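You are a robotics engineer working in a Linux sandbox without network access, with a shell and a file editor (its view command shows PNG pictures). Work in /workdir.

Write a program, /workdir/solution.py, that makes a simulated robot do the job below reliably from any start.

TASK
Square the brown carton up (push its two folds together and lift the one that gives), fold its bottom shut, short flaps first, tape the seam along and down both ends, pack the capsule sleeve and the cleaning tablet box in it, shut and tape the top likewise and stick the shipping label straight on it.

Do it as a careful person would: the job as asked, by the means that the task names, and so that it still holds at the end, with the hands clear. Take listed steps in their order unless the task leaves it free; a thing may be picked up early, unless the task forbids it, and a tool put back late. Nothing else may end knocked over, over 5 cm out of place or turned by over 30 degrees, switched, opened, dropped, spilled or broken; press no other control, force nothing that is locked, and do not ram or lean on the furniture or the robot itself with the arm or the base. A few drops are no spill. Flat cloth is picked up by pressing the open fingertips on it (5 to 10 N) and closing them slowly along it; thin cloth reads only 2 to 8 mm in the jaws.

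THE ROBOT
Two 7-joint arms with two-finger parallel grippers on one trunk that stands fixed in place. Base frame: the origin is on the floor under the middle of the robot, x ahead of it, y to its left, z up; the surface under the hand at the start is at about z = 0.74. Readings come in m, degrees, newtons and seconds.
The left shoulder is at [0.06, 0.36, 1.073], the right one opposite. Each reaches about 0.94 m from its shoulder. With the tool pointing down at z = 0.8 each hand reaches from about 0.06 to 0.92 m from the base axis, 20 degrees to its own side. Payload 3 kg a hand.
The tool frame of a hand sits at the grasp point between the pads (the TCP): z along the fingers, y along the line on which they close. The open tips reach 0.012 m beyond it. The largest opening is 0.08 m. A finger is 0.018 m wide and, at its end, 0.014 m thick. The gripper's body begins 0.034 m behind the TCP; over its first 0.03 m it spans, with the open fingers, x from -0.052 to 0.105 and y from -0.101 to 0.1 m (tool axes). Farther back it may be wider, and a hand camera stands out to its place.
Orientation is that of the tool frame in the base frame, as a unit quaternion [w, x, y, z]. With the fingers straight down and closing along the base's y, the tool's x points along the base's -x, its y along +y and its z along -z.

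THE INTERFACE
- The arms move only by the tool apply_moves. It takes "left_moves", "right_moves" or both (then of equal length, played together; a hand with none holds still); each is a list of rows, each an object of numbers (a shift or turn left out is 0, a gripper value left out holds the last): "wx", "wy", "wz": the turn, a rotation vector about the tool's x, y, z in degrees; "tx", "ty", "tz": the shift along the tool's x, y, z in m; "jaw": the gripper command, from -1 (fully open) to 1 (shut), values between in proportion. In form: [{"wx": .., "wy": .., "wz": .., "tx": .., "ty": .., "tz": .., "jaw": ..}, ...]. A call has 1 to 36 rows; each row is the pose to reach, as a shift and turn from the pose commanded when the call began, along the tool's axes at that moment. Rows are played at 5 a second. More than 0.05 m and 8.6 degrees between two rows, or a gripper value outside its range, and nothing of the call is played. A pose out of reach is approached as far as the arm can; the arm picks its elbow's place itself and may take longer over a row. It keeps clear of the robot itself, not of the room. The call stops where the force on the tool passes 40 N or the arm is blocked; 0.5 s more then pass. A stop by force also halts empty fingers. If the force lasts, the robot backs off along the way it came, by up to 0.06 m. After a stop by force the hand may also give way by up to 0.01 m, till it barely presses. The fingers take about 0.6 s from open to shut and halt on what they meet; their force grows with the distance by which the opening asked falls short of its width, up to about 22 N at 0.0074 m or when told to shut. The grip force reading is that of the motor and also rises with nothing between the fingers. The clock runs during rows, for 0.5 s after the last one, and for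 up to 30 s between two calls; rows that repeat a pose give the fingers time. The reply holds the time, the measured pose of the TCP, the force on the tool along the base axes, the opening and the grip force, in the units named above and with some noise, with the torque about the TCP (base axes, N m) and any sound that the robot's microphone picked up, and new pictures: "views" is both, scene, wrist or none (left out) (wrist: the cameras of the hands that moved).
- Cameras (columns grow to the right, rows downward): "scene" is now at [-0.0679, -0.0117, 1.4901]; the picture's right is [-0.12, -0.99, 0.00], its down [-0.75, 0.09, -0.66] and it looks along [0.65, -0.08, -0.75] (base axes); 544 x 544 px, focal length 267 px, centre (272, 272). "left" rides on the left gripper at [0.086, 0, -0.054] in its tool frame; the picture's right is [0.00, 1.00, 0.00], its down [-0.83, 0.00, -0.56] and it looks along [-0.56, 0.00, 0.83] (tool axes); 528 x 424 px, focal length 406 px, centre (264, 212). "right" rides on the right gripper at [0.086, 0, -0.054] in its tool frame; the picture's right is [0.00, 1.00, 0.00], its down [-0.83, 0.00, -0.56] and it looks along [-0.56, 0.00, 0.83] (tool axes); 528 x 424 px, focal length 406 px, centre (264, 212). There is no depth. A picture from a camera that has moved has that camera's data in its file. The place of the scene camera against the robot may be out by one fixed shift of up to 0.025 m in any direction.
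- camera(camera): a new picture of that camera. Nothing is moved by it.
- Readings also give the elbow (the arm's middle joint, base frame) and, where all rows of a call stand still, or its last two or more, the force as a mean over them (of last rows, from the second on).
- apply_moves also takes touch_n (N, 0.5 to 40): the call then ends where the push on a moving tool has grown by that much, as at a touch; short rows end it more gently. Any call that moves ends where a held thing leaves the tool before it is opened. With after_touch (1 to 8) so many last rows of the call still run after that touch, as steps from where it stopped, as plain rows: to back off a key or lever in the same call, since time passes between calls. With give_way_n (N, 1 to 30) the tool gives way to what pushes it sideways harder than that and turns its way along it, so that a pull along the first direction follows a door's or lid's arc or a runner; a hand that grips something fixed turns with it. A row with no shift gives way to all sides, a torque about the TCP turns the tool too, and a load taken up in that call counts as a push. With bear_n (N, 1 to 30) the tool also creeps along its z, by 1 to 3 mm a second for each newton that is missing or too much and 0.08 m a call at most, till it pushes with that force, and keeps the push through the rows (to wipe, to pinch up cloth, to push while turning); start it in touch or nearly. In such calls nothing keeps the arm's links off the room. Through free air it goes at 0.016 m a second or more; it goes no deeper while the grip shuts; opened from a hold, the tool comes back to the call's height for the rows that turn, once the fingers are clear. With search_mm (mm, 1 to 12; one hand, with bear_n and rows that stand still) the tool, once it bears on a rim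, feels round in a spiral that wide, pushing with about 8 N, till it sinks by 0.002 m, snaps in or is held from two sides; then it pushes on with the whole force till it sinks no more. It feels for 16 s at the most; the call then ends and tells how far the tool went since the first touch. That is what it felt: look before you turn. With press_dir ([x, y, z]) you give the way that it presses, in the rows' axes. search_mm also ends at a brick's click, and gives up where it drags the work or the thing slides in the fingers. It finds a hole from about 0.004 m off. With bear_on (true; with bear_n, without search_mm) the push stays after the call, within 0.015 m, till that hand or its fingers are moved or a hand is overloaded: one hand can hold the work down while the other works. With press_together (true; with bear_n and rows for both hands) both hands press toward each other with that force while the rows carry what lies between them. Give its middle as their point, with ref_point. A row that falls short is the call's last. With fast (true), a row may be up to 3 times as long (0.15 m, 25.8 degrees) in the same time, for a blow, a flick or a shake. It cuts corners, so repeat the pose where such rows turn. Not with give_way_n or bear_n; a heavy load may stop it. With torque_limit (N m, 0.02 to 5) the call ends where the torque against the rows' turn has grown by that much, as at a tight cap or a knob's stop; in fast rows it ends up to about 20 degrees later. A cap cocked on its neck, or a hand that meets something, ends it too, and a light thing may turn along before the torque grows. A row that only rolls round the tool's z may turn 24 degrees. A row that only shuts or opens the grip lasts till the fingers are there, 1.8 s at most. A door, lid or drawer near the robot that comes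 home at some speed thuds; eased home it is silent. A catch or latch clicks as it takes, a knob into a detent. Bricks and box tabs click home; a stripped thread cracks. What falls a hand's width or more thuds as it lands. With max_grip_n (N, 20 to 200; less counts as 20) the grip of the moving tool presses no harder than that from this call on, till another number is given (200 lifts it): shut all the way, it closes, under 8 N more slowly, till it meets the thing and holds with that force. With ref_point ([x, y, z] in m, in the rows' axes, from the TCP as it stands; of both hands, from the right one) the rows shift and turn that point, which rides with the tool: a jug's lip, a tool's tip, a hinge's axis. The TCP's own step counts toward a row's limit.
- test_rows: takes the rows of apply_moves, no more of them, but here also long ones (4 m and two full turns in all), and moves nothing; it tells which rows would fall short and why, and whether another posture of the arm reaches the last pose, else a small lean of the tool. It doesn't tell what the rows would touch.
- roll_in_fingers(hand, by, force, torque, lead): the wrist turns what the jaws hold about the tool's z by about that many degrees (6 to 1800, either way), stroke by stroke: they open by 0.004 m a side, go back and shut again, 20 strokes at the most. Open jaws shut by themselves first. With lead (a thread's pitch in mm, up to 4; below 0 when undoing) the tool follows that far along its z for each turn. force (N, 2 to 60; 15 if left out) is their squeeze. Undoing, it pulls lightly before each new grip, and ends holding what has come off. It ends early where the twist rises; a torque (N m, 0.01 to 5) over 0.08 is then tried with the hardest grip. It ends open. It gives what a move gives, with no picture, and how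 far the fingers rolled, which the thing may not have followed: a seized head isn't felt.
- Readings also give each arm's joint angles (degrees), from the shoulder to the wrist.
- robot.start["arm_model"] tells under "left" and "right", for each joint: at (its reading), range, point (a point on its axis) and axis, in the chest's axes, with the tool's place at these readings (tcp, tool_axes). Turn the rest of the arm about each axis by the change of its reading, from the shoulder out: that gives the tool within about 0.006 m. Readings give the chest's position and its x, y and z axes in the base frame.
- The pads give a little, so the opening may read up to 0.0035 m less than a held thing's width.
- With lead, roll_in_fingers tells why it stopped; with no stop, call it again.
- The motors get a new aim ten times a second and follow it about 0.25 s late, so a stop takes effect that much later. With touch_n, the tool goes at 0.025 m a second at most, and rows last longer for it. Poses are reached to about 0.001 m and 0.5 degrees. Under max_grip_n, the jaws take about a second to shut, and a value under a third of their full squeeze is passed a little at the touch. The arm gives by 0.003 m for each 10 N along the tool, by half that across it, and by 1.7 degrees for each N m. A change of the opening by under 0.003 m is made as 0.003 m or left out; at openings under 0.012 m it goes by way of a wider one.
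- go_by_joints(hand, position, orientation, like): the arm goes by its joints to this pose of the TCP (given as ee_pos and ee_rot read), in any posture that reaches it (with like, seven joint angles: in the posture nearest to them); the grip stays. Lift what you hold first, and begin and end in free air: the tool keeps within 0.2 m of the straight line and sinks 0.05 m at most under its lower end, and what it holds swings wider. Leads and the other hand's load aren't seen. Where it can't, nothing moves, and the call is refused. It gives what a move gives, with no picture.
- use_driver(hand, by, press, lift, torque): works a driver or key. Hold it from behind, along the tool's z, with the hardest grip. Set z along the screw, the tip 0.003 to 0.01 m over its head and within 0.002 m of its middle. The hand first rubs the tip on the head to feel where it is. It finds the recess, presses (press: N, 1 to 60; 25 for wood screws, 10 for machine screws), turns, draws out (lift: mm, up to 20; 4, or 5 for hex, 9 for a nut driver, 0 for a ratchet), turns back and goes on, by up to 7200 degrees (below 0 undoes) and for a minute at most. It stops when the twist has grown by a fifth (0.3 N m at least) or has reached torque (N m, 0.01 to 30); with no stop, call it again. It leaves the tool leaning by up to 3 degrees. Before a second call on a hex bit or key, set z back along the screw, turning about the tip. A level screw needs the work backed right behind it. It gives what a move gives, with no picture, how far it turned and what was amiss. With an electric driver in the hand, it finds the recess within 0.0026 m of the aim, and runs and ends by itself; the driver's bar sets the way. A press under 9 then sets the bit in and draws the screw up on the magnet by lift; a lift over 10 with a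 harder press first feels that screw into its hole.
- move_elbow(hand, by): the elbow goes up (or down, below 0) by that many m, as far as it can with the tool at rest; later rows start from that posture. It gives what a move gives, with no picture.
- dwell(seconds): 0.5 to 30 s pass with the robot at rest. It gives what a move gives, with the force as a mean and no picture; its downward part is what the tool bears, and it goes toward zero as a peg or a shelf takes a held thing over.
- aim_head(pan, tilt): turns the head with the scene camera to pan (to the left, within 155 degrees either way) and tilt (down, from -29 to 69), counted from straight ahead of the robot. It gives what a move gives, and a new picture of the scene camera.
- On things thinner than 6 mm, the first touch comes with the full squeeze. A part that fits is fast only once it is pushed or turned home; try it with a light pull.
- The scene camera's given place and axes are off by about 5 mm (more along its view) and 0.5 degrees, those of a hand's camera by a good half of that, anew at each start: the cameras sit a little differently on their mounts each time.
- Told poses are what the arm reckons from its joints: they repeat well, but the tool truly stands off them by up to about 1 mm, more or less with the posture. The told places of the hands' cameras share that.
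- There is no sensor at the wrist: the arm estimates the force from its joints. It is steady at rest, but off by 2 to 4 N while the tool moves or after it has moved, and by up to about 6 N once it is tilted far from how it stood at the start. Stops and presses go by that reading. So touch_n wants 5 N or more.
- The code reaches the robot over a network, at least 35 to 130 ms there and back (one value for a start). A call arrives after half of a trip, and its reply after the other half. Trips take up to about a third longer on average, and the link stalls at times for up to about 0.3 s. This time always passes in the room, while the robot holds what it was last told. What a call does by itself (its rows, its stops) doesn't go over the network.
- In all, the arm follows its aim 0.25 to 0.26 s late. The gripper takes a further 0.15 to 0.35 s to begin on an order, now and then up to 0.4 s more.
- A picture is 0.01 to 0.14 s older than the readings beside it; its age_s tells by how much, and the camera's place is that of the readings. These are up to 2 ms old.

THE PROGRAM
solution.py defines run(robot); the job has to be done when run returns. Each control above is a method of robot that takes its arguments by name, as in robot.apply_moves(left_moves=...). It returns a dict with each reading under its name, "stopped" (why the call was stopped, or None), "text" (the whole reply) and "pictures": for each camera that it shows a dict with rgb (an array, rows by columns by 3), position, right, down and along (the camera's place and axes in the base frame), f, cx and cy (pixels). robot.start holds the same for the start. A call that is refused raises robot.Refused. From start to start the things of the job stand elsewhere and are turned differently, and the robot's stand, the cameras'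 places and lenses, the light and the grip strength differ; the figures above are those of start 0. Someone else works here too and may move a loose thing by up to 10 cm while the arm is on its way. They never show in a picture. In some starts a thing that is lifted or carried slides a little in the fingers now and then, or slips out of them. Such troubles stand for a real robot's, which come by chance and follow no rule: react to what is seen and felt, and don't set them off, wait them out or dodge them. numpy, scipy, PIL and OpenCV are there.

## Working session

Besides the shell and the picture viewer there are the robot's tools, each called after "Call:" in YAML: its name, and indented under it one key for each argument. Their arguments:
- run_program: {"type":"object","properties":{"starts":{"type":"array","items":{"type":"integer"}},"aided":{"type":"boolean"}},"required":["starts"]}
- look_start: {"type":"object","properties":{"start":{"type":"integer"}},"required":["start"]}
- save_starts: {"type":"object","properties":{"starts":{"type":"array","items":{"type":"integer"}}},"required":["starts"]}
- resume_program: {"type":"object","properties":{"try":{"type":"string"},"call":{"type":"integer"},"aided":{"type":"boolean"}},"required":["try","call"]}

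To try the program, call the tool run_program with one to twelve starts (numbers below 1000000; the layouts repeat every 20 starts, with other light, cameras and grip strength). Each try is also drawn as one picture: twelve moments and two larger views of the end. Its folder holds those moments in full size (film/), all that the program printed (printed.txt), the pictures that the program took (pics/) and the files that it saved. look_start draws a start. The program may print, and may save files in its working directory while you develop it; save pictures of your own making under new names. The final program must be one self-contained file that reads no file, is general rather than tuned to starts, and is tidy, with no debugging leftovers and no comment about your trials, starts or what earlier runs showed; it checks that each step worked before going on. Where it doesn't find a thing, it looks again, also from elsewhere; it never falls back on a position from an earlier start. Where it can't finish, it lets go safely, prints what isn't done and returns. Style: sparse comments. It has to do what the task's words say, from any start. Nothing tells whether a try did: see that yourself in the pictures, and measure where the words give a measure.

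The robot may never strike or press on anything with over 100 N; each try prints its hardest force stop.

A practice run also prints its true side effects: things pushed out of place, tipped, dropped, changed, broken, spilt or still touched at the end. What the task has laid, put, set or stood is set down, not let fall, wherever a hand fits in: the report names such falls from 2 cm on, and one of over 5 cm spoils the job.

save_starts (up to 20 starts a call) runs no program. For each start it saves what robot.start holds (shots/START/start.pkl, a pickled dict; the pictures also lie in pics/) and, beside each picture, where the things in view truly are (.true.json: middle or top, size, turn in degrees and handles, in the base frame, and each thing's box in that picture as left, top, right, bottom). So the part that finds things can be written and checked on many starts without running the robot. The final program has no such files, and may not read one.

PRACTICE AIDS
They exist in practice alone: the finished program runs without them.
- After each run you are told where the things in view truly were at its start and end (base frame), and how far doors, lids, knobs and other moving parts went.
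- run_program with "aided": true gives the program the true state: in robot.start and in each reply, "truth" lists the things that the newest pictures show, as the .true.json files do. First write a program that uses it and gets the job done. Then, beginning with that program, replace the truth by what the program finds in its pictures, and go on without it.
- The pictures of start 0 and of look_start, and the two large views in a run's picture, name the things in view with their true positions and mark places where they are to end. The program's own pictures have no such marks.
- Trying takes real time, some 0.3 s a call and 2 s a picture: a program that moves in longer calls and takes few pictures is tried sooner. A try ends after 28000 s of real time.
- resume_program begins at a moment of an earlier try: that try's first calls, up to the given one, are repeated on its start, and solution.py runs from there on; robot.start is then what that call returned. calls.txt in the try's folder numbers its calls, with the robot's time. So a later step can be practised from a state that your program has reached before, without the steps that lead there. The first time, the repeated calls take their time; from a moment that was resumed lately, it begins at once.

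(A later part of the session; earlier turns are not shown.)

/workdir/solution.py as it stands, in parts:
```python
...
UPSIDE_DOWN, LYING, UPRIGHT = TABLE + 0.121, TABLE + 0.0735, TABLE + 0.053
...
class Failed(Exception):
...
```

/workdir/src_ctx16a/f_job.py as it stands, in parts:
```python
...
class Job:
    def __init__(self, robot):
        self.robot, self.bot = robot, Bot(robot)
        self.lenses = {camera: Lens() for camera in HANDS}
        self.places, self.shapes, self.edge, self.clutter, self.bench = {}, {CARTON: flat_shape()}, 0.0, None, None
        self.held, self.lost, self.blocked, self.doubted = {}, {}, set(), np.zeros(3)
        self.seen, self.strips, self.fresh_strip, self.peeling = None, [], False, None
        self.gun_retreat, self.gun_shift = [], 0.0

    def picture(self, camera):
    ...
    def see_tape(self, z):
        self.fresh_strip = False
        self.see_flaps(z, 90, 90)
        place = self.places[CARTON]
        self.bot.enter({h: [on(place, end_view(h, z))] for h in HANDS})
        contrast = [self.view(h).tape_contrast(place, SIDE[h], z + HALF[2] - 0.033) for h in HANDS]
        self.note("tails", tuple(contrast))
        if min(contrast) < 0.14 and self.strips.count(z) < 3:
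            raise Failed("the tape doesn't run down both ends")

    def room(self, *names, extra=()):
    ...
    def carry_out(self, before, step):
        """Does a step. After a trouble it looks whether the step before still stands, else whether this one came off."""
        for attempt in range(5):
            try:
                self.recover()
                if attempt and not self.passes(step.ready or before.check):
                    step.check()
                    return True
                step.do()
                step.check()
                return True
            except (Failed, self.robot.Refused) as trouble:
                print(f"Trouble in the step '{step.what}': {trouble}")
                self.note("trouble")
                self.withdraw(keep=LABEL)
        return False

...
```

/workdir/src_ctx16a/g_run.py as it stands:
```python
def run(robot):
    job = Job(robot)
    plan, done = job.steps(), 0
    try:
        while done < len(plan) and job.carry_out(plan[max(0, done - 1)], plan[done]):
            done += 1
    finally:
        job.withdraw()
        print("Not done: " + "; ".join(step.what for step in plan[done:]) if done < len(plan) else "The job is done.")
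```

```bash
cd /workdir && cp -r src src_ctx17a && python - <<'E'
import re
p='src/f_job.py'; s=open(p).read()
s=s.replace("for attempt in range(5):","for attempt in range(8):")
s=s.replace("""        if min(contrast) < 0.14 and self.strips.count(z) < 3:
            raise Failed("the tape doesn't run down both ends")
""","""        if min(contrast) < 0.14:
            if self.strips.count(z) < 3:
                raise Failed("the tape doesn't run down both ends")
            self.left_undone[z] = f"tape down both ends from the {'top' if z == UPRIGHT else 'bottom'}"
""")
s=s.replace("        self.gun_retreat, self.gun_shift = [], 0.0\n","        self.gun_retreat, self.gun_shift, self.left_undone = [], 0.0, {}\n")
open(p,'w').write(s)
p='src/g_run.py'; s=open(p).read()
s=s.replace("""        print("Not done: " + "; ".join(step.what for step in plan[done:]) if done < len(plan) else "The job is done.")""",
"""        undone = [*job.left_undone.values(), *(step.what for step in plan[done:])]
        print("Not done: " + "; ".join(undone) if undone else "The job is done.")""")
open(p,'w').write(s)
E
./mkfinal.py && diff final_v3.py solution.py; cp solution.py final_v4.py; cat dev/ends.py dev/packed.py
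```

```text
1704 lines
1116c1116
<         self.gun_retreat, self.gun_shift = [], 0.0
---
>         self.gun_retreat, self.gun_shift, self.left_undone = [], 0.0, {}
1200,1201c1200,1203
<         if min(contrast) < 0.14 and self.strips.count(z) < 3:
<             raise Failed("the tape doesn't run down both ends")
---
>         if min(contrast) < 0.14:
>             if self.strips.count(z) < 3:
>                 raise Failed("the tape doesn't run down both ends")
>             self.left_undone[z] = f"tape down both ends from the {'top' if z == UPRIGHT else 'bottom'}"
1672c1674
<         for attempt in range(5):
---
>         for attempt in range(8):
1701c1703,1704
<         print("Not done: " + "; ".join(step.what for step in plan[done:]) if done < len(plan) else "The job is done.")
---
>         undone = [*job.left_undone.values(), *(step.what for step in plan[done:])]
>         print("Not done: " + "; ".join(undone) if undone else "The job is done.")
"""python dev/ends.py OUT run_dirs... : per try, the tape's end views, the packed carton and the label"""
import sys, glob, json, os
import numpy as np
from PIL import Image, ImageDraw
rows=[]
for d in sys.argv[2:]:
    pics=[]
    for f in sorted(glob.glob(d+'/pics/*.json')):
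        if 'true' in f or 'scene' in f: continue
        pics.append((f[:-5]+'.png', json.load(open(f))))
    ends=[i for i in range(len(pics)-1) if 'left' in pics[i][0] and 'right' in pics[i+1][0]
          and pics[i][1]['along'][1]<-0.7 and pics[i+1][1]['along'][1]>0.7
          and int(os.path.basename(pics[i+1][0])[:3])-int(os.path.basename(pics[i][0])[:3])==1]
    chosen=[]
    for i in ends: chosen+=[pics[i][0],pics[i+1][0]]
    rows.append((d,chosen,pics[-1][0]))
W,H=211,170
cols=max(len(r[1]) for r in rows)+1
m=Image.new('RGB',(W*cols+100,H*len(rows)))
for y,(d,ch,last) in enumerate(rows):
    for x,f in enumerate(ch):
        im=Image.open(f).convert('RGB').rotate(180).resize((W,H),Image.LANCZOS)
        ImageDraw.Draw(im).text((3,3),d.split('start')[-1]+' '+os.path.basename(f),fill=(255,255,0)); m.paste(im,(x*W,y*H))
    im=Image.open(last).convert('RGB').crop((0,60,528,364)).resize((W+100,H),Image.LANCZOS); m.paste(im,((cols-1)*W,y*H))
m.save(sys.argv[1])
"""python dev/packed.py OUT run_dirs... : the last look into the open carton"""
import sys, glob, json, os
import numpy as np
from PIL import Image, ImageDraw
ims=[]
for d in sys.argv[2:]:
    best=None
    for f in sorted(glob.glob(d+'/pics/*.json'))[::-1]:
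        if 'true' in f or 'scene' in f: continue
        j=json.load(open(f))
        if j['along'][2]>-0.9 or j['position'][2]<1.19: continue
        a=np.asarray(Image.open(f[:-5]+'.png').convert('RGB')).astype(float)[60:360,100:430]+4
        purple=((a[...,0]/a[...,1]>1.1)&(a[...,2]/a[...,1]>1.2)).mean()
        if purple>0.015: best=f[:-5]+'.png'; break
    im=Image.open(best).convert('RGB').crop((100,70,430,335)).resize((264,212),Image.LANCZOS) if best else Image.new('RGB',(264,212))
    ImageDraw.Draw(im).text((3,3),d.split('start')[-1]+' '+os.path.basename(best or '-'),fill=(255,255,0)); ims.append(im)
m=Image.new('RGB',(264*5,212*((len(ims)+4)//5)))
for i,im in enumerate(ims): m.paste(im,(i%5*264,i//5*212))
m.save(sys.argv[1])
```

Call:
run_program:
  starts: [4000,4001,4002,4003,4004,4005,4006,4007,4008,4009]
  aided: false

```text
start 4000: the program ran to its end; ended at 1001 s after 389 calls; force stops 0; side effects: capsule sleeve was let fall 2 cm into its place; picture: runs/145_start4000/film.png
truly, at the start (base frame, m): capsule sleeve middle [0.685, -0.079, 0.76], turned 74.0 degrees; brown carton inside top [0.386, -0.099, 0.813], turned -95.0 degrees; cleaning tablet box middle [0.661, -0.278, 0.757], turned -146.0 degrees; shipping label middle [0.53, 0.156, 0.815], turned -104.0 degrees; brown carton back wall middle [0.418, -0.242, 0.751], turned to 178.0 degrees (shut 90.0, open 0.0); brown carton back top flap middle [0.504, -0.249, 0.751], turned to 0.0 degrees (shut 90.0, open 0.0); brown carton back bottom flap middle [0.332, -0.235, 0.751], turned to 0.0 degrees (shut 90.0, open 0.0); label feeder middle [0.555, 0.15, 0.777], turned -104.0 degrees; red tape gun middle [0.567, -0.469, 0.769], turned -1.0 degrees; long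 dark post middle [0.615, 0.355, 0.832], turned -90.0 degrees; brown carton front top flap middle [0.516, -0.11, 0.742], turned to 0.0 degrees (shut 90.0, open 0.0); brown carton front bottom flap middle [0.344, -0.095, 0.742], turned to 0.0 degrees (shut 90.0, open 0.0); brown carton left wall middle [0.433, -0.073, 0.748], turned to 2.0 degrees (shut 90.0, open 0.0); brown carton left top flap middle [0.515, -0.08, 0.748], turned to 0.0 degrees (shut 90.0, open 0.0); brown carton left bottom flap middle [0.351, -0.066, 0.748], turned to 0.0 degrees (shut 90.0, open 0.0); long dark post middle [0.615, 0.405, 0.832], turned -90.0 degrees
truly, at the end (base frame, m): brown carton middle [0.506, -0.158, 0.792], turned -89.0 degrees; shipping label middle [0.46, -0.158, 0.845], turned 1.0 degrees; brown carton right top flap middle [0.435, -0.226, 0.839], turned to 90.0 degrees (shut 90.0, open 0.0); long dark post middle [0.615, 0.355, 0.832], turned -90.0 degrees; long dark post middle [0.615, 0.405, 0.832], turned -90.0 degrees; pale shelf middle [0.42, 0.47, 0.745], turned -90.0 degrees; brown carton right wall middle [0.436, -0.261, 0.792], turned to 89.8 degrees (shut 90.0, open 0.0); brass thumb nut middle [0.535, 0.415, 0.75], turned -90.0 degrees; short pale post middle [0.615, 0.455, 0.818], turned -90.0 degrees; red tape gun middle [0.57, -0.472, 0.769], turned 0.0 degrees; brown carton back top flap middle [0.398, -0.16, 0.843], turned to 90.3 degrees (shut 90.0, open 0.0); short pale post middle [0.615, 0.505, 0.818], turned -90.0 degrees; folded orange t-shirt middle [0.522, -0.685, 0.791], turned -90.0 degrees; brown carton front top flap middle [0.47, -0.159, 0.843], turned to 90.3 degrees (shut 90.0, open 0.0); post rack middle [0.615, 0.43, 0.758], turned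 -90.0 degrees; folded orange t-shirt middle [0.522, -0.69, 0.771], turned -89.0 degrees
truly, parts that move: brown carton back wall turns from 90 (shut) to 0 (open) degrees: 178 at the start, 47.9 to 178 on the way, 90.2 at the end; brown carton back top flap turns from 90 (shut) to 0 (open) degrees: 0 at the start, -111.7 to 90.3 on the way, 90.3 at the end; brown carton back bottom flap turns from 90 (shut) to 0 (open) degrees: 0 at the start, 0 to 90.4 on the way, 90 at the end; brown carton front top flap turns from 90 (shut) to 0 (open) degrees: 0 at the start, -111.4 to 90.3 on the way, 90.3 at the end; brown carton front bottom flap turns from 90 (shut) to 0 (open) degrees: 0 at the start, 0 to 90.4 on the way, 90 at the end; brown carton left wall turns from 90 (shut) to 0 (open) degrees: 2 at the start, 2 to 132.1 on the way, 89.8 at the end; brown carton left top flap turns from 90 (shut) to 0 (open) degrees: 0 at the start, 0 to 135.6 on the way, 90 at the end; brown carton left bottom flap turns from 90 (shut) to 0 (open) degrees: 0 at the start, 0 to 148.8 on the way, 89.7 at the end
The job is done.

start 4001: the program ran to its end; ended at 992 s after 389 calls; force stops 0; side effects: cleaning tablet box was let fall 3 cm into its place; picture: runs/145_start4001/film.png
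truly, at the start (base frame, m): capsule sleeve middle [0.601, 0.11, 0.76], turned -64.0 degrees; brown carton inside top [0.351, 0.055, 0.813], turned -68.0 degrees; cleaning tablet box middle [0.61, -0.183, 0.757], turned -57.0 degrees; shipping label middle [0.474, 0.31, 0.815], turned -96.0 degrees; leaflet middle [0.801, -0.138, 0.873], turned -97.0 degrees; brown carton back top flap middle [0.525, -0.025, 0.751], turned to 0.0 degrees (shut 90.0, open 0.0); long dark post middle [0.565, 0.455, 0.832], turned -90.0 degrees; brown carton back wall middle [0.445, -0.058, 0.751], turned to 178.0 degrees (shut 90.0, open 0.0); label feeder middle [0.5, 0.307, 0.777], turned -96.0 degrees; long dark post middle [0.565, 0.505, 0.832], turned -90.0 degrees; brown carton back bottom flap middle [0.365, -0.09, 0.751], turned to 0.0 degrees (shut 90.0, open 0.0); red tape gun middle [0.421, -0.337, 0.769], turned 2.0 degrees; brown carton front top flap middle [0.472, 0.105, 0.742], turned to 0.0 degrees (shut 90.0, open 0.0); brass thumb nut middle [0.485, 0.46, 0.75], turned -90.0 degrees; short pale post middle [0.565, 0.555, 0.818], turned -90.0 degrees; brown carton left top flap middle [0.457, 0.131, 0.748], turned to 0.0 degrees (shut 90.0, open 0.0)
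truly, at the end (base frame, m): brown carton middle [0.49, -0.053, 0.792], turned -92.0 degrees; shipping label middle [0.446, -0.054, 0.845], turned -2.0 degrees; folded orange t-shirt middle [0.472, -0.585, 0.791], turned -90.0 degrees; long dark post middle [0.565, 0.455, 0.832], turned -90.0 degrees; label feeder middle [0.499, 0.308, 0.777], turned -96.0 degrees; red tape gun middle [0.423, -0.334, 0.769], turned 4.0 degrees; folded orange t-shirt middle [0.472, -0.59, 0.771], turned -89.0 degrees; long dark post middle [0.565, 0.505, 0.832], turned -90.0 degrees; folded orange t-shirt middle [0.471, -0.583, 0.75], turned -91.0 degrees; short pale post middle [0.565, 0.555, 0.818], turned -90.0 degrees; pale shelf middle [0.37, 0.57, 0.745], turned -90.0 degrees; post rack middle [0.565, 0.53, 0.758], turned -90.0 degrees; short pale post middle [0.565, 0.605, 0.818], turned -90.0 degrees; brown carton right wall middle [0.414, -0.152, 0.792], turned to 89.9 degrees (shut 90.0, open 0.0); brown carton right top flap middle [0.416, -0.117, 0.839], turned to 90.0 degrees (shut 90.0, open 0.0); brown carton left wall middle [0.422, 0.051, 0.792], turned to 89.9 degrees (shut 90.0, open 0.0)
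truly, parts that move: brown carton back top flap turns from 90 (shut) to 0 (open) degrees: 0 at the start, -112.1 to 90.3 on the way, 90.3 at the end; brown carton back wall turns from 90 (shut) to 0 (open) degrees: 178 at the start, 47.8 to 178 on the way, 90.1 at the end; brown carton back bottom flap turns from 90 (shut) to 0 (open) degrees: 0 at the start, 0 to 90.4 on the way, 90 at the end; brown carton front top flap turns from 90 (shut) to 0 (open) degrees: 0 at the start, -111.7 to 90.3 on the way, 90.3 at the end; brown carton left top flap turns from 90 (shut) to 0 (open) degrees: 0 at the start, 0 to 134.6 on the way, 90 at the end; brown carton left wall turns from 90 (shut) to 0 (open) degrees: 2 at the start, 2 to 132.2 on the way, 89.9 at the end; brown carton left bottom flap turns from 90 (shut) to 0 (open) degrees: 0 at the start, 0 to 149.4 on the way, 89.7 at the end; brown carton right bottom flap turns from 90 (shut) to 0 (open) degrees: -0 at the start, -0 to 98 on the way, 89.8 at the end
The job is done.

start 4002: the program ran to its end; ended at 2804 s after 1080 calls; force stops 6, the hardest at 51 N; side effects: capsule sleeve was let fall 2 cm into its place; cleaning tablet box was let fall 2 cm into its place; picture: runs/145_start4002/film.png
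truly, at the start (base frame, m): capsule sleeve middle [0.585, -0.047, 0.76], turned -64.0 degrees; brown carton inside top [0.354, -0.203, 0.813], turned -83.0 degrees; cleaning tablet box middle [0.607, -0.3, 0.757], turned 63.0 degrees; shipping label middle [0.427, 0.176, 0.815], turned -120.0 degrees; red tape gun middle [0.455, -0.5, 0.769], turned -1.0 degrees; label feeder middle [0.449, 0.163, 0.777], turned -120.0 degrees; long dark post middle [0.565, 0.305, 0.832], turned -90.0 degrees; brown carton right top flap middle [0.501, -0.357, 0.744], turned to -0.0 degrees (shut 90.0, open 0.0); brown carton back top flap middle [0.501, -0.326, 0.751], turned to 0.0 degrees (shut 90.0, open 0.0); brown carton back wall middle [0.416, -0.337, 0.751], turned to 178.0 degrees (shut 90.0, open 0.0); long dark post middle [0.565, 0.355, 0.832], turned -90.0 degrees; brown carton back bottom flap middle [0.33, -0.347, 0.751], turned to 0.0 degrees (shut 90.0, open 0.0); folded orange t-shirt middle [0.471, -0.735, 0.791], turned -90.0 degrees; brass thumb nut middle [0.485, 0.31, 0.75], turned -90.0 degrees; folded orange t-shirt middle [0.472, -0.74, 0.771], turned -89.0 degrees; short pale post middle [0.565, 0.405, 0.818], turned -90.0 degrees
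truly, at the end (base frame, m): brown carton middle [0.529, -0.156, 0.792], turned -87.0 degrees; shipping label middle [0.427, 0.176, 0.815], turned -120.0 degrees; long dark post middle [0.565, 0.355, 0.832], turned -90.0 degrees; long dark post middle [0.565, 0.305, 0.832], turned -90.0 degrees; red tape gun middle [0.382, -0.334, 0.769], turned -42.0 degrees; short pale post middle [0.565, 0.405, 0.818], turned -90.0 degrees; pale shelf middle [0.37, 0.42, 0.745], turned -90.0 degrees; short pale post middle [0.565, 0.455, 0.818], turned -90.0 degrees; brass thumb nut middle [0.485, 0.365, 0.75], turned -90.0 degrees; brass thumb nut middle [0.485, 0.31, 0.75], turned -90.0 degrees; brown carton right top flap middle [0.461, -0.226, 0.839], turned to 90.0 degrees (shut 90.0, open 0.0); brown carton right wall middle [0.462, -0.262, 0.792], turned to 89.8 degrees (shut 90.0, open 0.0); label feeder middle [0.449, 0.163, 0.777], turned -120.0 degrees; post rack middle [0.565, 0.38, 0.758], turned -90.0 degrees; small carafe middle [0.395, 0.565, 0.774], turned -90.0 degrees; brown carton back top flap middle [0.422, -0.162, 0.843], turned to 90.3 degrees (shut 90.0, open 0.0)
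truly, parts that move: brown carton right top flap turns from 90 (shut) to 0 (open) degrees: -0 at the start, -0.7 to 90 on the way, 90 at the end; brown carton back top flap turns from 90 (shut) to 0 (open) degrees: 0 at the start, -111.3 to 90.3 on the way, 90.3 at the end; brown carton back wall turns from 90 (shut) to 0 (open) degrees: 178 at the start, 47.4 to 178 on the way, 90.2 at the end; brown carton back bottom flap turns from 90 (shut) to 0 (open) degrees: 0 at the start, 0 to 90.3 on the way, 90 at the end; brown carton front top flap turns from 90 (shut) to 0 (open) degrees: 0 at the start, -111.8 to 90.3 on the way, 90.3 at the end; brown carton left top flap turns from 90 (shut) to 0 (open) degrees: 0 at the start, 0 to 134.5 on the way, 90 at the end; brown carton left wall turns from 90 (shut) to 0 (open) degrees: 2 at the start, 2 to 132.6 on the way, 89.8 at the end; brown carton left bottom flap turns from 90 (shut) to 0 (open) degrees: 0 at the start, 0 to 146.8 on the way, 89.7 at the end
Trouble in the step 'tape the top': the arm was stopped: stopped in row 6 (right hand): the held thing left the tool; the commanded pose is now the measured one
Trouble in the step 'tape the top': the tape gun isn't back in its place
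Trouble in the step 'tape the top': the tape gun isn't back in its place
Trouble in the step 'tape the top': the tape gun isn't back in its place
Trouble in the step 'tape the top': the tape gun isn't back in its place
Trouble in the step 'tape the top': the tape gun isn't back in its place
Trouble in the step 'tape the top': the tape gun isn't back in its place
Trouble in the step 'tape the top': the tape gun isn't back in its place
Not done: tape the top; stick the label on

start 4003: the program ran to its end; ended at 1002 s after 398 calls; force stops 0; side effects: cleaning tablet box was let fall 3 cm into its place; picture: runs/145_start4003/film.png
truly, at the start (base frame, m): brown carton middle [0.47, 0.075, 0.742], turned -117.0 degrees; capsule sleeve middle [0.656, 0.066, 0.76], turned 103.0 degrees; brown carton inside top [0.43, 0.095, 0.813], turned -117.0 degrees; cleaning tablet box middle [0.574, -0.223, 0.757], turned -79.0 degrees; shipping label middle [0.632, 0.253, 0.815], turned -71.0 degrees; leaflet middle [0.825, -0.147, 0.873], turned -86.0 degrees; brown carton left bottom flap middle [0.41, 0.139, 0.748], turned to 0.0 degrees (shut 90.0, open 0.0); brown carton left wall middle [0.483, 0.102, 0.748], turned to 2.0 degrees (shut 90.0, open 0.0); label feeder middle [0.657, 0.261, 0.777], turned -71.0 degrees; brown carton front bottom flap middle [0.392, 0.114, 0.742], turned to 0.0 degrees (shut 90.0, open 0.0); red tape gun middle [0.521, -0.382, 0.769], turned -4.0 degrees; long dark post middle [0.615, 0.455, 0.832], turned -90.0 degrees; brown carton back top flap middle [0.484, -0.089, 0.751], turned to 0.0 degrees (shut 90.0, open 0.0); brown carton left top flap middle [0.557, 0.065, 0.748], turned to 0.0 degrees (shut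 90.0, open 0.0); brass thumb nut middle [0.535, 0.46, 0.75], turned -90.0 degrees; long dark post middle [0.615, 0.505, 0.832], turned -90.0 degrees
truly, at the end (base frame, m): brown carton middle [0.494, -0.077, 0.792], turned -96.0 degrees; shipping label middle [0.449, -0.073, 0.845], turned -5.0 degrees; folded orange t-shirt middle [0.522, -0.585, 0.791], turned -90.0 degrees; long dark post middle [0.615, 0.455, 0.832], turned -90.0 degrees; folded orange t-shirt middle [0.522, -0.59, 0.771], turned -89.0 degrees; red tape gun middle [0.523, -0.381, 0.769], turned -4.0 degrees; long dark post middle [0.615, 0.505, 0.832], turned -90.0 degrees; brass thumb nut middle [0.535, 0.46, 0.75], turned -90.0 degrees; folded orange t-shirt middle [0.521, -0.583, 0.75], turned -91.0 degrees; brass thumb nut middle [0.535, 0.515, 0.75], turned -90.0 degrees; pale shelf middle [0.42, 0.57, 0.745], turned -90.0 degrees; brown carton right top flap middle [0.416, -0.136, 0.839], turned to 90.0 degrees (shut 90.0, open 0.0); brown carton right wall middle [0.413, -0.172, 0.792], turned to 89.8 degrees (shut 90.0, open 0.0); short pale post middle [0.615, 0.555, 0.818], turned -90.0 degrees; label feeder middle [0.657, 0.261, 0.777], turned -71.0 degrees; post rack middle [0.615, 0.53, 0.758], turned -90.0 degrees
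truly, parts that move: brown carton left bottom flap turns from 90 (shut) to 0 (open) degrees: 0 at the start, 0 to 147.9 on the way, 89.7 at the end; brown carton left wall turns from 90 (shut) to 0 (open) degrees: 2 at the start, 2 to 132 on the way, 89.8 at the end; brown carton front bottom flap turns from 90 (shut) to 0 (open) degrees: 0 at the start, -0.3 to 90.4 on the way, 90 at the end; brown carton back top flap turns from 90 (shut) to 0 (open) degrees: 0 at the start, -111.6 to 90.3 on the way, 90.3 at the end; brown carton left top flap turns from 90 (shut) to 0 (open) degrees: 0 at the start, -0.1 to 135.4 on the way, 90 at the end; brown carton back bottom flap turns from 90 (shut) to 0 (open) degrees: 0 at the start, -0.3 to 90.4 on the way, 90 at the end; brown carton right top flap turns from 90 (shut) to 0 (open) degrees: -0 at the start, -0 to 90 on the way, 90 at the end; brown carton right wall turns from 90 (shut) to 0 (open) degrees: 2 at the start, 2 to 89.9 on the way, 89.8 at the end
The job is done.

start 4004: the program ran to its end; ended at 979 s after 392 calls; force stops 0; side effects: capsule sleeve was let fall 2 cm into its place; cleaning tablet box was let fall 3 cm into its place; picture: runs/145_start4004/film.png
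truly, at the start (base frame, m): capsule sleeve middle [0.433, 0.242, 0.76], turned 18.0 degrees; brown carton inside top [0.365, -0.022, 0.813], turned -75.0 degrees; cleaning tablet box middle [0.658, -0.224, 0.757], turned -37.0 degrees; shipping label middle [0.601, 0.17, 0.815], turned -115.0 degrees; brown carton back top flap middle [0.528, -0.123, 0.751], turned to 0.0 degrees (shut 90.0, open 0.0); brown carton back wall middle [0.445, -0.145, 0.751], turned to 178.0 degrees (shut 90.0, open 0.0); red tape gun middle [0.566, -0.374, 0.769], turned -3.0 degrees; label feeder middle [0.625, 0.159, 0.777], turned -115.0 degrees; brown carton back bottom flap middle [0.361, -0.168, 0.751], turned to 0.0 degrees (shut 90.0, open 0.0); brown carton front top flap middle [0.491, 0.012, 0.742], turned to 0.0 degrees (shut 90.0, open 0.0); leaflet middle [0.85, -0.055, 0.873], turned -84.0 degrees; brown carton left top flap middle [0.48, 0.04, 0.748], turned to 0.0 degrees (shut 90.0, open 0.0); long dark post middle [0.615, 0.455, 0.832], turned -90.0 degrees; brown carton left wall middle [0.4, 0.019, 0.748], turned to 2.0 degrees (shut 90.0, open 0.0); brown carton front bottom flap middle [0.325, -0.033, 0.742], turned to 0.0 degrees (shut 90.0, open 0.0); long dark post middle [0.615, 0.505, 0.832], turned -90.0 degrees
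truly, at the end (base frame, m): brown carton middle [0.488, -0.09, 0.792], turned -83.0 degrees; shipping label middle [0.444, -0.095, 0.845], turned 7.0 degrees; folded orange t-shirt middle [0.521, -0.585, 0.791], turned -90.0 degrees; long dark post middle [0.615, 0.455, 0.832], turned -90.0 degrees; folded orange t-shirt middle [0.522, -0.59, 0.771], turned -89.0 degrees; long dark post middle [0.615, 0.505, 0.832], turned -90.0 degrees; folded orange t-shirt middle [0.52, -0.583, 0.75], turned -91.0 degrees; brown carton right top flap middle [0.425, -0.164, 0.839], turned to 90.0 degrees (shut 90.0, open 0.0); red tape gun middle [0.57, -0.377, 0.769], turned -3.0 degrees; brown carton right wall middle [0.429, -0.2, 0.792], turned to 89.8 degrees (shut 90.0, open 0.0); pale shelf middle [0.42, 0.57, 0.745], turned -90.0 degrees; short pale post middle [0.615, 0.555, 0.818], turned -90.0 degrees; brown carton back top flap middle [0.381, -0.103, 0.843], turned to 90.3 degrees (shut 90.0, open 0.0); post rack middle [0.615, 0.53, 0.758], turned -90.0 degrees; short pale post middle [0.615, 0.605, 0.818], turned -90.0 degrees; label feeder middle [0.625, 0.159, 0.777], turned -115.0 degrees
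truly, parts that move: brown carton back top flap turns from 90 (shut) to 0 (open) degrees: 0 at the start, -112.2 to 90.3 on the way, 90.3 at the end; brown carton back wall turns from 90 (shut) to 0 (open) degrees: 178 at the start, 47.8 to 178 on the way, 90.2 at the end; brown carton back bottom flap turns from 90 (shut) to 0 (open) degrees: 0 at the start, 0 to 90.4 on the way, 90 at the end; brown carton front top flap turns from 90 (shut) to 0 (open) degrees: 0 at the start, -110.8 to 90.3 on the way, 90.3 at the end; brown carton left top flap turns from 90 (shut) to 0 (open) degrees: 0 at the start, 0 to 135.7 on the way, 90 at the end; brown carton left wall turns from 90 (shut) to 0 (open) degrees: 2 at the start, 2 to 132.2 on the way, 89.8 at the end; brown carton front bottom flap turns from 90 (shut) to 0 (open) degrees: 0 at the start, 0 to 90.4 on the way, 90 at the end; brown carton left bottom flap turns from 90 (shut) to 0 (open) degrees: 0 at the start, 0 to 151.2 on the way, 89.7 at the end
The job is done.

start 4005: the program ran to its end; ended at 927 s after 365 calls; force stops 0; side effects: capsule sleeve was let fall 2 cm into its place; cleaning tablet box was let fall 3 cm into its place; picture: runs/145_start4005/film.png
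truly, at the start (base frame, m): capsule sleeve middle [0.49, 0.011, 0.76], turned -178.0 degrees; brown carton inside top [0.38, -0.151, 0.813], turned -84.0 degrees; cleaning tablet box middle [0.643, -0.125, 0.757], turned -69.0 degrees; shipping label middle [0.685, 0.177, 0.815], turned -102.0 degrees; label feeder middle [0.711, 0.171, 0.777], turned -102.0 degrees; long dark post middle [0.615, 0.355, 0.832], turned -90.0 degrees; long dark post middle [0.615, 0.405, 0.832], turned -90.0 degrees; brown carton back wall middle [0.438, -0.286, 0.751], turned to 178.0 degrees (shut 90.0, open 0.0); brown carton back top flap middle [0.524, -0.277, 0.751], turned to 0.0 degrees (shut 90.0, open 0.0); brown carton back bottom flap middle [0.352, -0.294, 0.751], turned to 0.0 degrees (shut 90.0, open 0.0); red tape gun middle [0.494, -0.471, 0.769], turned 2.0 degrees; brass thumb nut middle [0.535, 0.36, 0.75], turned -90.0 degrees; short pale post middle [0.615, 0.455, 0.818], turned -90.0 degrees; brass thumb nut middle [0.535, 0.415, 0.75], turned -90.0 degrees; brown carton left top flap middle [0.503, -0.108, 0.748], turned to 0.0 degrees (shut 90.0, open 0.0); brown carton front top flap middle [0.51, -0.138, 0.742], turned to 0.0 degrees (shut 90.0, open 0.0)
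truly, at the end (base frame, m): brown carton middle [0.508, -0.093, 0.792], turned -90.0 degrees; shipping label middle [0.466, -0.093, 0.845], turned 0.0 degrees; red tape gun middle [0.497, -0.471, 0.769], turned 2.0 degrees; long dark post middle [0.615, 0.355, 0.832], turned -90.0 degrees; long dark post middle [0.615, 0.405, 0.832], turned -90.0 degrees; pale shelf middle [0.42, 0.47, 0.745], turned -90.0 degrees; brass thumb nut middle [0.535, 0.36, 0.75], turned -90.0 degrees; brass thumb nut middle [0.535, 0.415, 0.75], turned -90.0 degrees; short pale post middle [0.615, 0.455, 0.818], turned -90.0 degrees; short pale post middle [0.615, 0.505, 0.818], turned -90.0 degrees; folded orange t-shirt middle [0.522, -0.685, 0.791], turned -90.0 degrees; brown carton right top flap middle [0.437, -0.159, 0.839], turned to 90.0 degrees (shut 90.0, open 0.0); brown carton right wall middle [0.437, -0.195, 0.792], turned to 89.8 degrees (shut 90.0, open 0.0); post rack middle [0.615, 0.43, 0.758], turned -90.0 degrees; folded orange t-shirt middle [0.522, -0.69, 0.771], turned -89.0 degrees; small carafe middle [0.445, 0.615, 0.774], turned -90.0 degrees
truly, parts that move: brown carton back wall turns from 90 (shut) to 0 (open) degrees: 178 at the start, 47.9 to 178 on the way, 90.2 at the end; brown carton back top flap turns from 90 (shut) to 0 (open) degrees: 0 at the start, -110.8 to 90.3 on the way, 90.3 at the end; brown carton back bottom flap turns from 90 (shut) to 0 (open) degrees: 0 at the start, 0 to 90.3 on the way, 90 at the end; brown carton left top flap turns from 90 (shut) to 0 (open) degrees: 0 at the start, 0 to 135.7 on the way, 90 at the end; brown carton front top flap turns from 90 (shut) to 0 (open) degrees: 0 at the start, -111 to 90.3 on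 the way, 90.3 at the end; brown carton left wall turns from 90 (shut) to 0 (open) degrees: 2 at the start, 2 to 132.1 on the way, 89.8 at the end; brown carton front bottom flap turns from 90 (shut) to 0 (open) degrees: 0 at the start, 0 to 90.4 on the way, 90 at the end; brown carton left bottom flap turns from 90 (shut) to 0 (open) degrees: 0 at the start, 0 to 147.9 on the way, 89.7 at the end
The job is done.

start 4006: the program ran to its end; ended at 953 s after 377 calls; force stops 0; side effects: capsule sleeve was let fall 2 cm into its place; picture: runs/145_start4006/film.png
truly, at the start (base frame, m): capsule sleeve middle [0.608, -0.056, 0.76], turned 70.0 degrees; brown carton inside top [0.355, -0.084, 0.813], turned -105.0 degrees; cleaning tablet box middle [0.575, -0.263, 0.757], turned -141.0 degrees; shipping label middle [0.416, 0.271, 0.815], turned -129.0 degrees; red tape gun middle [0.584, -0.427, 0.769], turned 0.0 degrees; brown carton back top flap middle [0.444, -0.254, 0.751], turned to 0.0 degrees (shut 90.0, open 0.0); brown carton left top flap middle [0.485, -0.089, 0.748], turned to 0.0 degrees (shut 90.0, open 0.0); long dark post middle [0.565, 0.405, 0.832], turned -90.0 degrees; brown carton back wall middle [0.361, -0.231, 0.751], turned to 178.0 degrees (shut 90.0, open 0.0); label feeder middle [0.437, 0.255, 0.777], turned -129.0 degrees; leaflet middle [0.81, -0.038, 0.873], turned -94.0 degrees; long dark post middle [0.565, 0.455, 0.832], turned -90.0 degrees; brown carton left wall middle [0.406, -0.067, 0.748], turned to 2.0 degrees (shut 90.0, open 0.0); brown carton back bottom flap middle [0.277, -0.208, 0.751], turned to 0.0 degrees (shut 90.0, open 0.0); brass thumb nut middle [0.485, 0.41, 0.75],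 turned -90.0 degrees; short pale post middle [0.565, 0.505, 0.818], turned -90.0 degrees
truly, at the end (base frame, m): brown carton middle [0.501, -0.105, 0.792], turned -89.0 degrees; shipping label middle [0.457, -0.101, 0.845], turned 1.0 degrees; long dark post middle [0.565, 0.405, 0.832], turned -90.0 degrees; label feeder middle [0.437, 0.255, 0.777], turned -129.0 degrees; long dark post middle [0.565, 0.455, 0.832], turned -90.0 degrees; brass thumb nut middle [0.485, 0.41, 0.75], turned -90.0 degrees; folded orange t-shirt middle [0.472, -0.635, 0.791], turned -90.0 degrees; short pale post middle [0.565, 0.505, 0.818], turned -90.0 degrees; brass thumb nut middle [0.485, 0.465, 0.75], turned -90.0 degrees; folded orange t-shirt middle [0.472, -0.64, 0.771], turned -89.0 degrees; pale shelf middle [0.37, 0.52, 0.745], turned -90.0 degrees; brown carton right top flap middle [0.43, -0.173, 0.839], turned to 90.0 degrees (shut 90.0, open 0.0); folded orange t-shirt middle [0.471, -0.633, 0.75], turned -91.0 degrees; short pale post middle [0.565, 0.555, 0.818], turned -90.0 degrees; brown carton right wall middle [0.431, -0.208, 0.792], turned to 89.8 degrees (shut 90.0, open 0.0); red tape gun middle [0.586, -0.425, 0.769], turned 0.0 degrees
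truly, parts that move: brown carton back top flap turns from 90 (shut) to 0 (open) degrees: 0 at the start, -111.9 to 90.3 on the way, 90.3 at the end; brown carton left top flap turns from 90 (shut) to 0 (open) degrees: 0 at the start, 0 to 135.8 on the way, 90 at the end; brown carton back wall turns from 90 (shut) to 0 (open) degrees: 178 at the start, 47.8 to 178 on the way, 90.2 at the end; brown carton left wall turns from 90 (shut) to 0 (open) degrees: 2 at the start, 2 to 132.2 on the way, 89.8 at the end; brown carton back bottom flap turns from 90 (shut) to 0 (open) degrees: 0 at the start, 0 to 90.4 on the way, 90 at the end; brown carton front top flap turns from 90 (shut) to 0 (open) degrees: 0 at the start, -111.2 to 90.3 on the way, 90.3 at the end; brown carton right wall turns from 90 (shut) to 0 (open) degrees: 2 at the start, 2 to 89.9 on the way, 89.8 at the end; brown carton left bottom flap turns from 90 (shut) to 0 (open) degrees: 0 at the start, 0 to 151.8 on the way, 89.7 at the end
The job is done.

start 4007: the program ran to its end; ended at 977 s after 386 calls; force stops 0; side effects: capsule sleeve was let fall 2 cm into its place; cleaning tablet box was let fall 3 cm into its place; picture: runs/145_start4007/film.png
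truly, at the start (base frame, m): capsule sleeve middle [0.584, 0.012, 0.76], turned -70.0 degrees; brown carton inside top [0.341, -0.098, 0.813], turned -79.0 degrees; cleaning tablet box middle [0.628, -0.201, 0.757], turned -69.0 degrees; shipping label middle [0.424, 0.202, 0.815], turned -102.0 degrees; label feeder middle [0.449, 0.197, 0.777], turned -102.0 degrees; red tape gun middle [0.443, -0.42, 0.769], turned 5.0 degrees; brown carton back wall middle [0.412, -0.227, 0.751], turned to 178.0 degrees (shut 90.0, open 0.0); brown carton back top flap middle [0.497, -0.21, 0.751], turned to 0.0 degrees (shut 90.0, open 0.0); brown carton left top flap middle [0.46, -0.044, 0.748], turned to 0.0 degrees (shut 90.0, open 0.0); brown carton back bottom flap middle [0.327, -0.243, 0.751], turned to 0.0 degrees (shut 90.0, open 0.0); brown carton front top flap middle [0.47, -0.073, 0.742], turned to 0.0 degrees (shut 90.0, open 0.0); leaflet middle [0.806, -0.017, 0.873], turned -97.0 degrees; long dark post middle [0.565, 0.405, 0.832], turned -90.0 degrees; brown carton left wall middle [0.379, -0.06, 0.748], turned to 2.0 degrees (shut 90.0, open 0.0); long dark post middle [0.565, 0.455, 0.832], turned -90.0 degrees; brown carton front bottom flap middle [0.3, -0.106, 0.742], turned to 0.0 degrees (shut 90.0, open 0.0)
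truly, at the end (base frame, m): brown carton middle [0.502, -0.123, 0.792], turned -93.0 degrees; shipping label middle [0.457, -0.115, 0.845], turned -3.0 degrees; long dark post middle [0.565, 0.405, 0.832], turned -90.0 degrees; red tape gun middle [0.446, -0.421, 0.769], turned 5.0 degrees; long dark post middle [0.565, 0.455, 0.832], turned -90.0 degrees; folded orange t-shirt middle [0.472, -0.635, 0.791], turned -90.0 degrees; brass thumb nut middle [0.485, 0.41, 0.75], turned -90.0 degrees; label feeder middle [0.449, 0.197, 0.777], turned -102.0 degrees; short pale post middle [0.565, 0.505, 0.818], turned -90.0 degrees; brass thumb nut middle [0.485, 0.465, 0.75], turned -90.0 degrees; folded orange t-shirt middle [0.472, -0.64, 0.771], turned -89.0 degrees; pale shelf middle [0.37, 0.52, 0.745], turned -90.0 degrees; brown carton right top flap middle [0.427, -0.186, 0.839], turned to 90.0 degrees (shut 90.0, open 0.0); brown carton right wall middle [0.425, -0.221, 0.792], turned to 89.8 degrees (shut 90.0, open 0.0); folded orange t-shirt middle [0.471, -0.633, 0.75], turned -91.0 degrees; short pale post middle [0.565, 0.555, 0.818], turned -90.0 degrees
truly, parts that move: brown carton back wall turns from 90 (shut) to 0 (open) degrees: 178 at the start, 47.7 to 178 on the way, 90.2 at the end; brown carton back top flap turns from 90 (shut) to 0 (open) degrees: 0 at the start, -111.5 to 90.3 on the way, 90.3 at the end; brown carton left top flap turns from 90 (shut) to 0 (open) degrees: 0 at the start, 0 to 134.8 on the way, 90 at the end; brown carton back bottom flap turns from 90 (shut) to 0 (open) degrees: 0 at the start, 0 to 90.4 on the way, 90 at the end; brown carton front top flap turns from 90 (shut) to 0 (open) degrees: 0 at the start,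 -110.7 to 90.4 on the way, 90.3 at the end; brown carton left wall turns from 90 (shut) to 0 (open) degrees: 2 at the start, 2 to 132.3 on the way, 89.8 at the end; brown carton front bottom flap turns from 90 (shut) to 0 (open) degrees: 0 at the start, 0 to 90.4 on the way, 90 at the end; brown carton right bottom flap turns from 90 (shut) to 0 (open) degrees: -0 at the start, -0 to 92 on the way, 89.8 at the end
The job is done.

start 4008: the program ran to its end; ended at 978 s after 392 calls; force stops 0; side effects: cleaning tablet box was let fall 3 cm into its place; picture: runs/145_start4008/film.png
truly, at the start (base frame, m): capsule sleeve middle [0.59, 0.075, 0.76], turned 122.0 degrees; brown carton inside top [0.362, 0.036, 0.813], turned -99.0 degrees; cleaning tablet box middle [0.684, -0.082, 0.757], turned 78.0 degrees; shipping label middle [0.585, 0.302, 0.815], turned -95.0 degrees; label feeder middle [0.611, 0.3, 0.777], turned -95.0 degrees; long dark post middle [0.615, 0.505, 0.832], turned -90.0 degrees; long dark post middle [0.615, 0.555, 0.832], turned -90.0 degrees; red tape gun middle [0.546, -0.328, 0.769], turned 4.0 degrees; brown carton back top flap middle [0.47, -0.122, 0.751], turned to 0.0 degrees (shut 90.0, open 0.0); brass thumb nut middle [0.535, 0.51, 0.75], turned -90.0 degrees; brown carton front top flap middle [0.491, 0.016, 0.742], turned to 0.0 degrees (shut 90.0, open 0.0); short pale post middle [0.615, 0.605, 0.818], turned -90.0 degrees; leaflet middle [0.866, 0.085, 0.873], turned -97.0 degrees; brown carton left top flap middle [0.492, 0.046, 0.748], turned to 0.0 degrees (shut 90.0, open 0.0); brass thumb nut middle [0.535, 0.565, 0.75], turned -90.0 degrees; brown carton back wall middle [0.385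, -0.109, 0.751], turned to 178.0 degrees (shut 90.0, open 0.0)
truly, at the end (base frame, m): brown carton middle [0.489, -0.054, 0.792], turned -92.0 degrees; shipping label middle [0.446, -0.05, 0.845], turned -2.0 degrees; folded orange t-shirt middle [0.522, -0.535, 0.791], turned -90.0 degrees; folded orange t-shirt middle [0.522, -0.54, 0.771], turned -89.0 degrees; folded orange t-shirt middle [0.521, -0.533, 0.75], turned -91.0 degrees; long dark post middle [0.615, 0.505, 0.832], turned -90.0 degrees; label feeder middle [0.611, 0.3, 0.777], turned -95.0 degrees; red tape gun middle [0.552, -0.327, 0.769], turned 5.0 degrees; brass thumb nut middle [0.535, 0.51, 0.75], turned -90.0 degrees; long dark post middle [0.615, 0.555, 0.832], turned -90.0 degrees; brass thumb nut middle [0.535, 0.565, 0.75], turned -90.0 degrees; brown carton right wall middle [0.414, -0.153, 0.792], turned to 89.8 degrees (shut 90.0, open 0.0); brown carton right top flap middle [0.415, -0.117, 0.839], turned to 90.0 degrees (shut 90.0, open 0.0); pale shelf middle [0.42, 0.62, 0.745], turned -90.0 degrees; brown carton left wall middle [0.421, 0.051, 0.792], turned to 89.8 degrees (shut 90.0, open 0.0); brown carton left top flap middle [0.42, 0.015, 0.839], turned to 90.0 degrees (shut 90.0, open 0.0)
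truly, parts that move: brown carton back top flap turns from 90 (shut) to 0 (open) degrees: 0 at the start, -112.7 to 90.3 on the way, 90.2 at the end; brown carton front top flap turns from 90 (shut) to 0 (open) degrees: 0 at the start, -112 to 90.3 on the way, 90.3 at the end; brown carton left top flap turns from 90 (shut) to 0 (open) degrees: 0 at the start, 0 to 135.9 on the way, 90 at the end; brown carton back wall turns from 90 (shut) to 0 (open) degrees: 178 at the start, 47.3 to 178 on the way, 90.2 at the end; brown carton left bottom flap turns from 90 (shut) to 0 (open) degrees: 0 at the start, 0 to 149.4 on the way, 89.7 at the end; brown carton left wall turns from 90 (shut) to 0 (open) degrees: 2 at the start, 2 to 132.7 on the way, 89.8 at the end; brown carton front bottom flap turns from 90 (shut) to 0 (open) degrees: 0 at the start, 0 to 90.4 on the way, 90 at the end; brown carton right top flap turns from 90 (shut) to 0 (open) degrees: -0 at the start, -1.7 to 90 on the way, 90 at the end
The job is done.

start 4009: the program ran to its end; ended at 967 s after 377 calls; force stops 0; side effects: cleaning tablet box was let fall 3 cm into its place; picture: runs/145_start4009/film.png
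truly, at the start (base frame, m): capsule sleeve middle [0.553, -0.036, 0.76], turned -96.0 degrees; brown carton inside top [0.35, -0.05, 0.813], turned -90.0 degrees; cleaning tablet box middle [0.594, -0.161, 0.757], turned -174.0 degrees; shipping label middle [0.545, 0.21, 0.815], turned -90.0 degrees; long dark post middle [0.565, 0.405, 0.832], turned -90.0 degrees; label feeder middle [0.571, 0.21, 0.777], turned -90.0 degrees; brown carton back top flap middle [0.481, -0.19, 0.751], turned to 0.0 degrees (shut 90.0, open 0.0); long dark post middle [0.565, 0.455, 0.832], turned -90.0 degrees; brown carton back wall middle [0.395, -0.19, 0.751], turned to 178.0 degrees (shut 90.0, open 0.0); red tape gun middle [0.459, -0.426, 0.769], turned 10.0 degrees; leaflet middle [0.769, -0.12, 0.873], turned -90.0 degrees; brass thumb nut middle [0.485, 0.41, 0.75], turned -90.0 degrees; brown carton front top flap middle [0.481, -0.05, 0.742], turned to 0.0 degrees (shut 90.0, open 0.0); short pale post middle [0.565, 0.505, 0.818], turned -90.0 degrees; brown carton back bottom flap middle [0.309, -0.19, 0.751], turned to 0.0 degrees (shut 90.0, open 0.0); brown carton left top flap middle [0.477, -0.02, 0.748], turned to 0.0 degrees (shut 90.0, open 0.0)
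truly, at the end (base frame, m): brown carton middle [0.513, -0.104, 0.792], turned -86.0 degrees; shipping label middle [0.47, -0.104, 0.845], turned 5.0 degrees; long dark post middle [0.565, 0.405, 0.832], turned -90.0 degrees; long dark post middle [0.565, 0.455, 0.832], turned -90.0 degrees; red tape gun middle [0.463, -0.425, 0.769], turned 11.0 degrees; folded orange t-shirt middle [0.472, -0.635, 0.791], turned -90.0 degrees; brass thumb nut middle [0.485, 0.41, 0.75], turned -90.0 degrees; short pale post middle [0.565, 0.505, 0.818], turned -90.0 degrees; brass thumb nut middle [0.485, 0.465, 0.75], turned -90.0 degrees; folded orange t-shirt middle [0.472, -0.64, 0.771], turned -89.0 degrees; pale shelf middle [0.37, 0.52, 0.745], turned -90.0 degrees; brown carton right top flap middle [0.446, -0.175, 0.839], turned to 90.0 degrees (shut 90.0, open 0.0); folded orange t-shirt middle [0.471, -0.633, 0.75], turned -91.0 degrees; short pale post middle [0.565, 0.555, 0.818], turned -90.0 degrees; brown carton right wall middle [0.449, -0.211, 0.792], turned to 89.8 degrees (shut 90.0, open 0.0); label feeder middle [0.571, 0.21, 0.777], turned -90.0 degrees
truly, parts that move: brown carton back top flap turns from 90 (shut) to 0 (open) degrees: 0 at the start, -111.2 to 90.3 on the way, 90.3 at the end; brown carton back wall turns from 90 (shut) to 0 (open) degrees: 178 at the start, 47.3 to 178 on the way, 90.2 at the end; brown carton front top flap turns from 90 (shut) to 0 (open) degrees: 0 at the start, -111.4 to 90.3 on the way, 90.3 at the end; brown carton back bottom flap turns from 90 (shut) to 0 (open) degrees: 0 at the start, 0 to 90.4 on the way, 90 at the end; brown carton left top flap turns from 90 (shut) to 0 (open) degrees: 0 at the start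, 0 to 135.5 on the way, 90 at the end; brown carton right wall turns from 90 (shut) to 0 (open) degrees: 2 at the start, 2 to 90 on the way, 89.8 at the end; brown carton left wall turns from 90 (shut) to 0 (open) degrees: 2 at the start, 2 to 132.7 on the way, 89.8 at the end; brown carton front bottom flap turns from 90 (shut) to 0 (open) degrees: 0 at the start, 0 to 90.4 on the way, 90 at the end
The job is done.
```

View /workdir/runs/145_start4002/film.png

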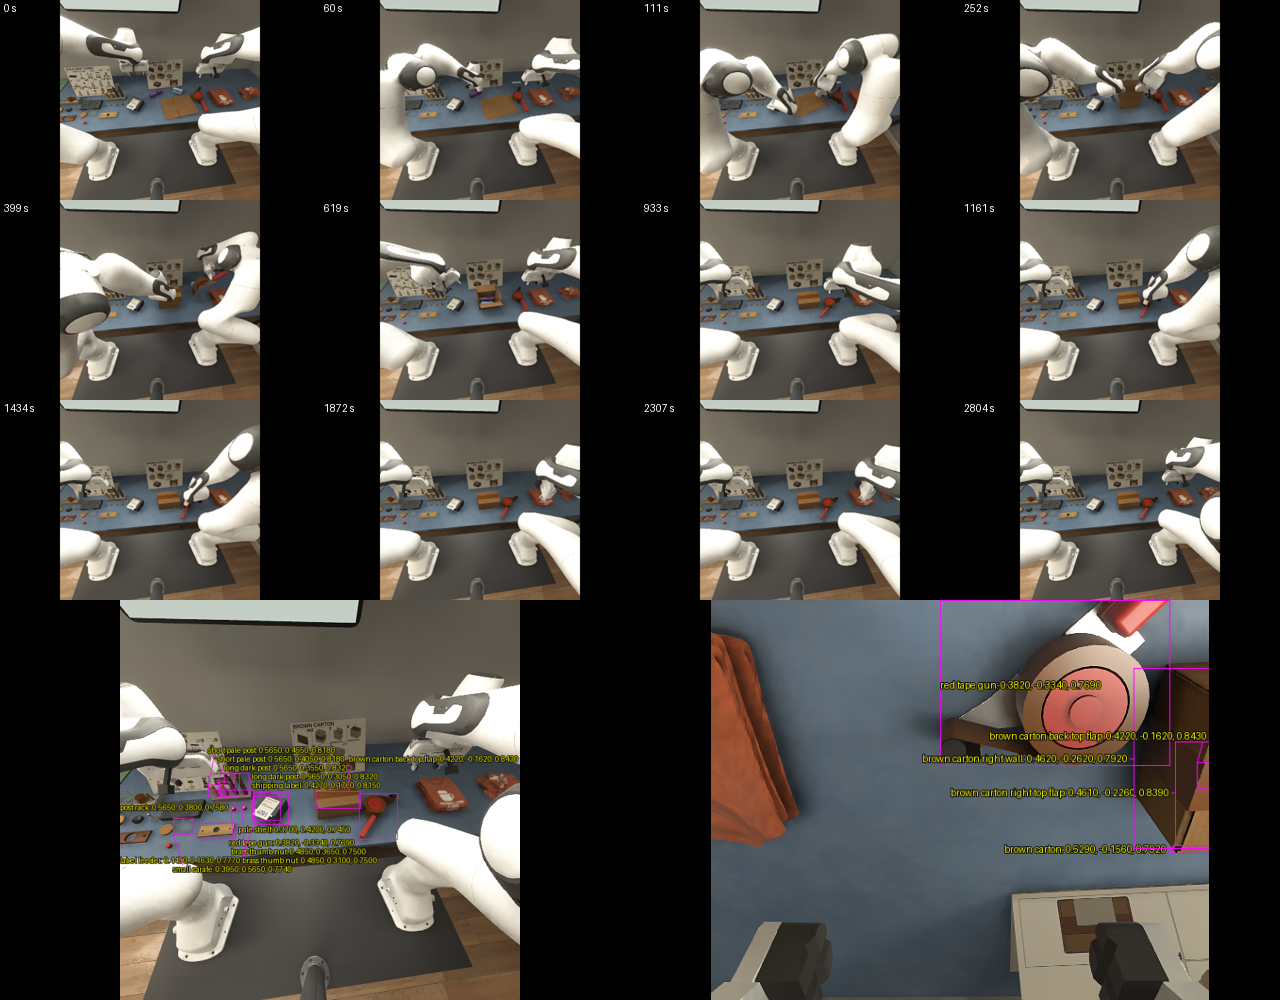

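```bash
cd /workdir; sed -n '/left the tool/,$p' runs/145_start4002/calls.txt | head -150 | cut -c1-150; grep -n "stopped" runs/145_start4002/calls.txt | cut -c1-200; tail -3 runs/145_start4002/calls.txt; ls runs/145_start4002/pics | wc -l
```

```text
1078 2798.7 s apply_moves
1079 2801.4 s apply_moves
1080 2803.8 s apply_moves
414
```

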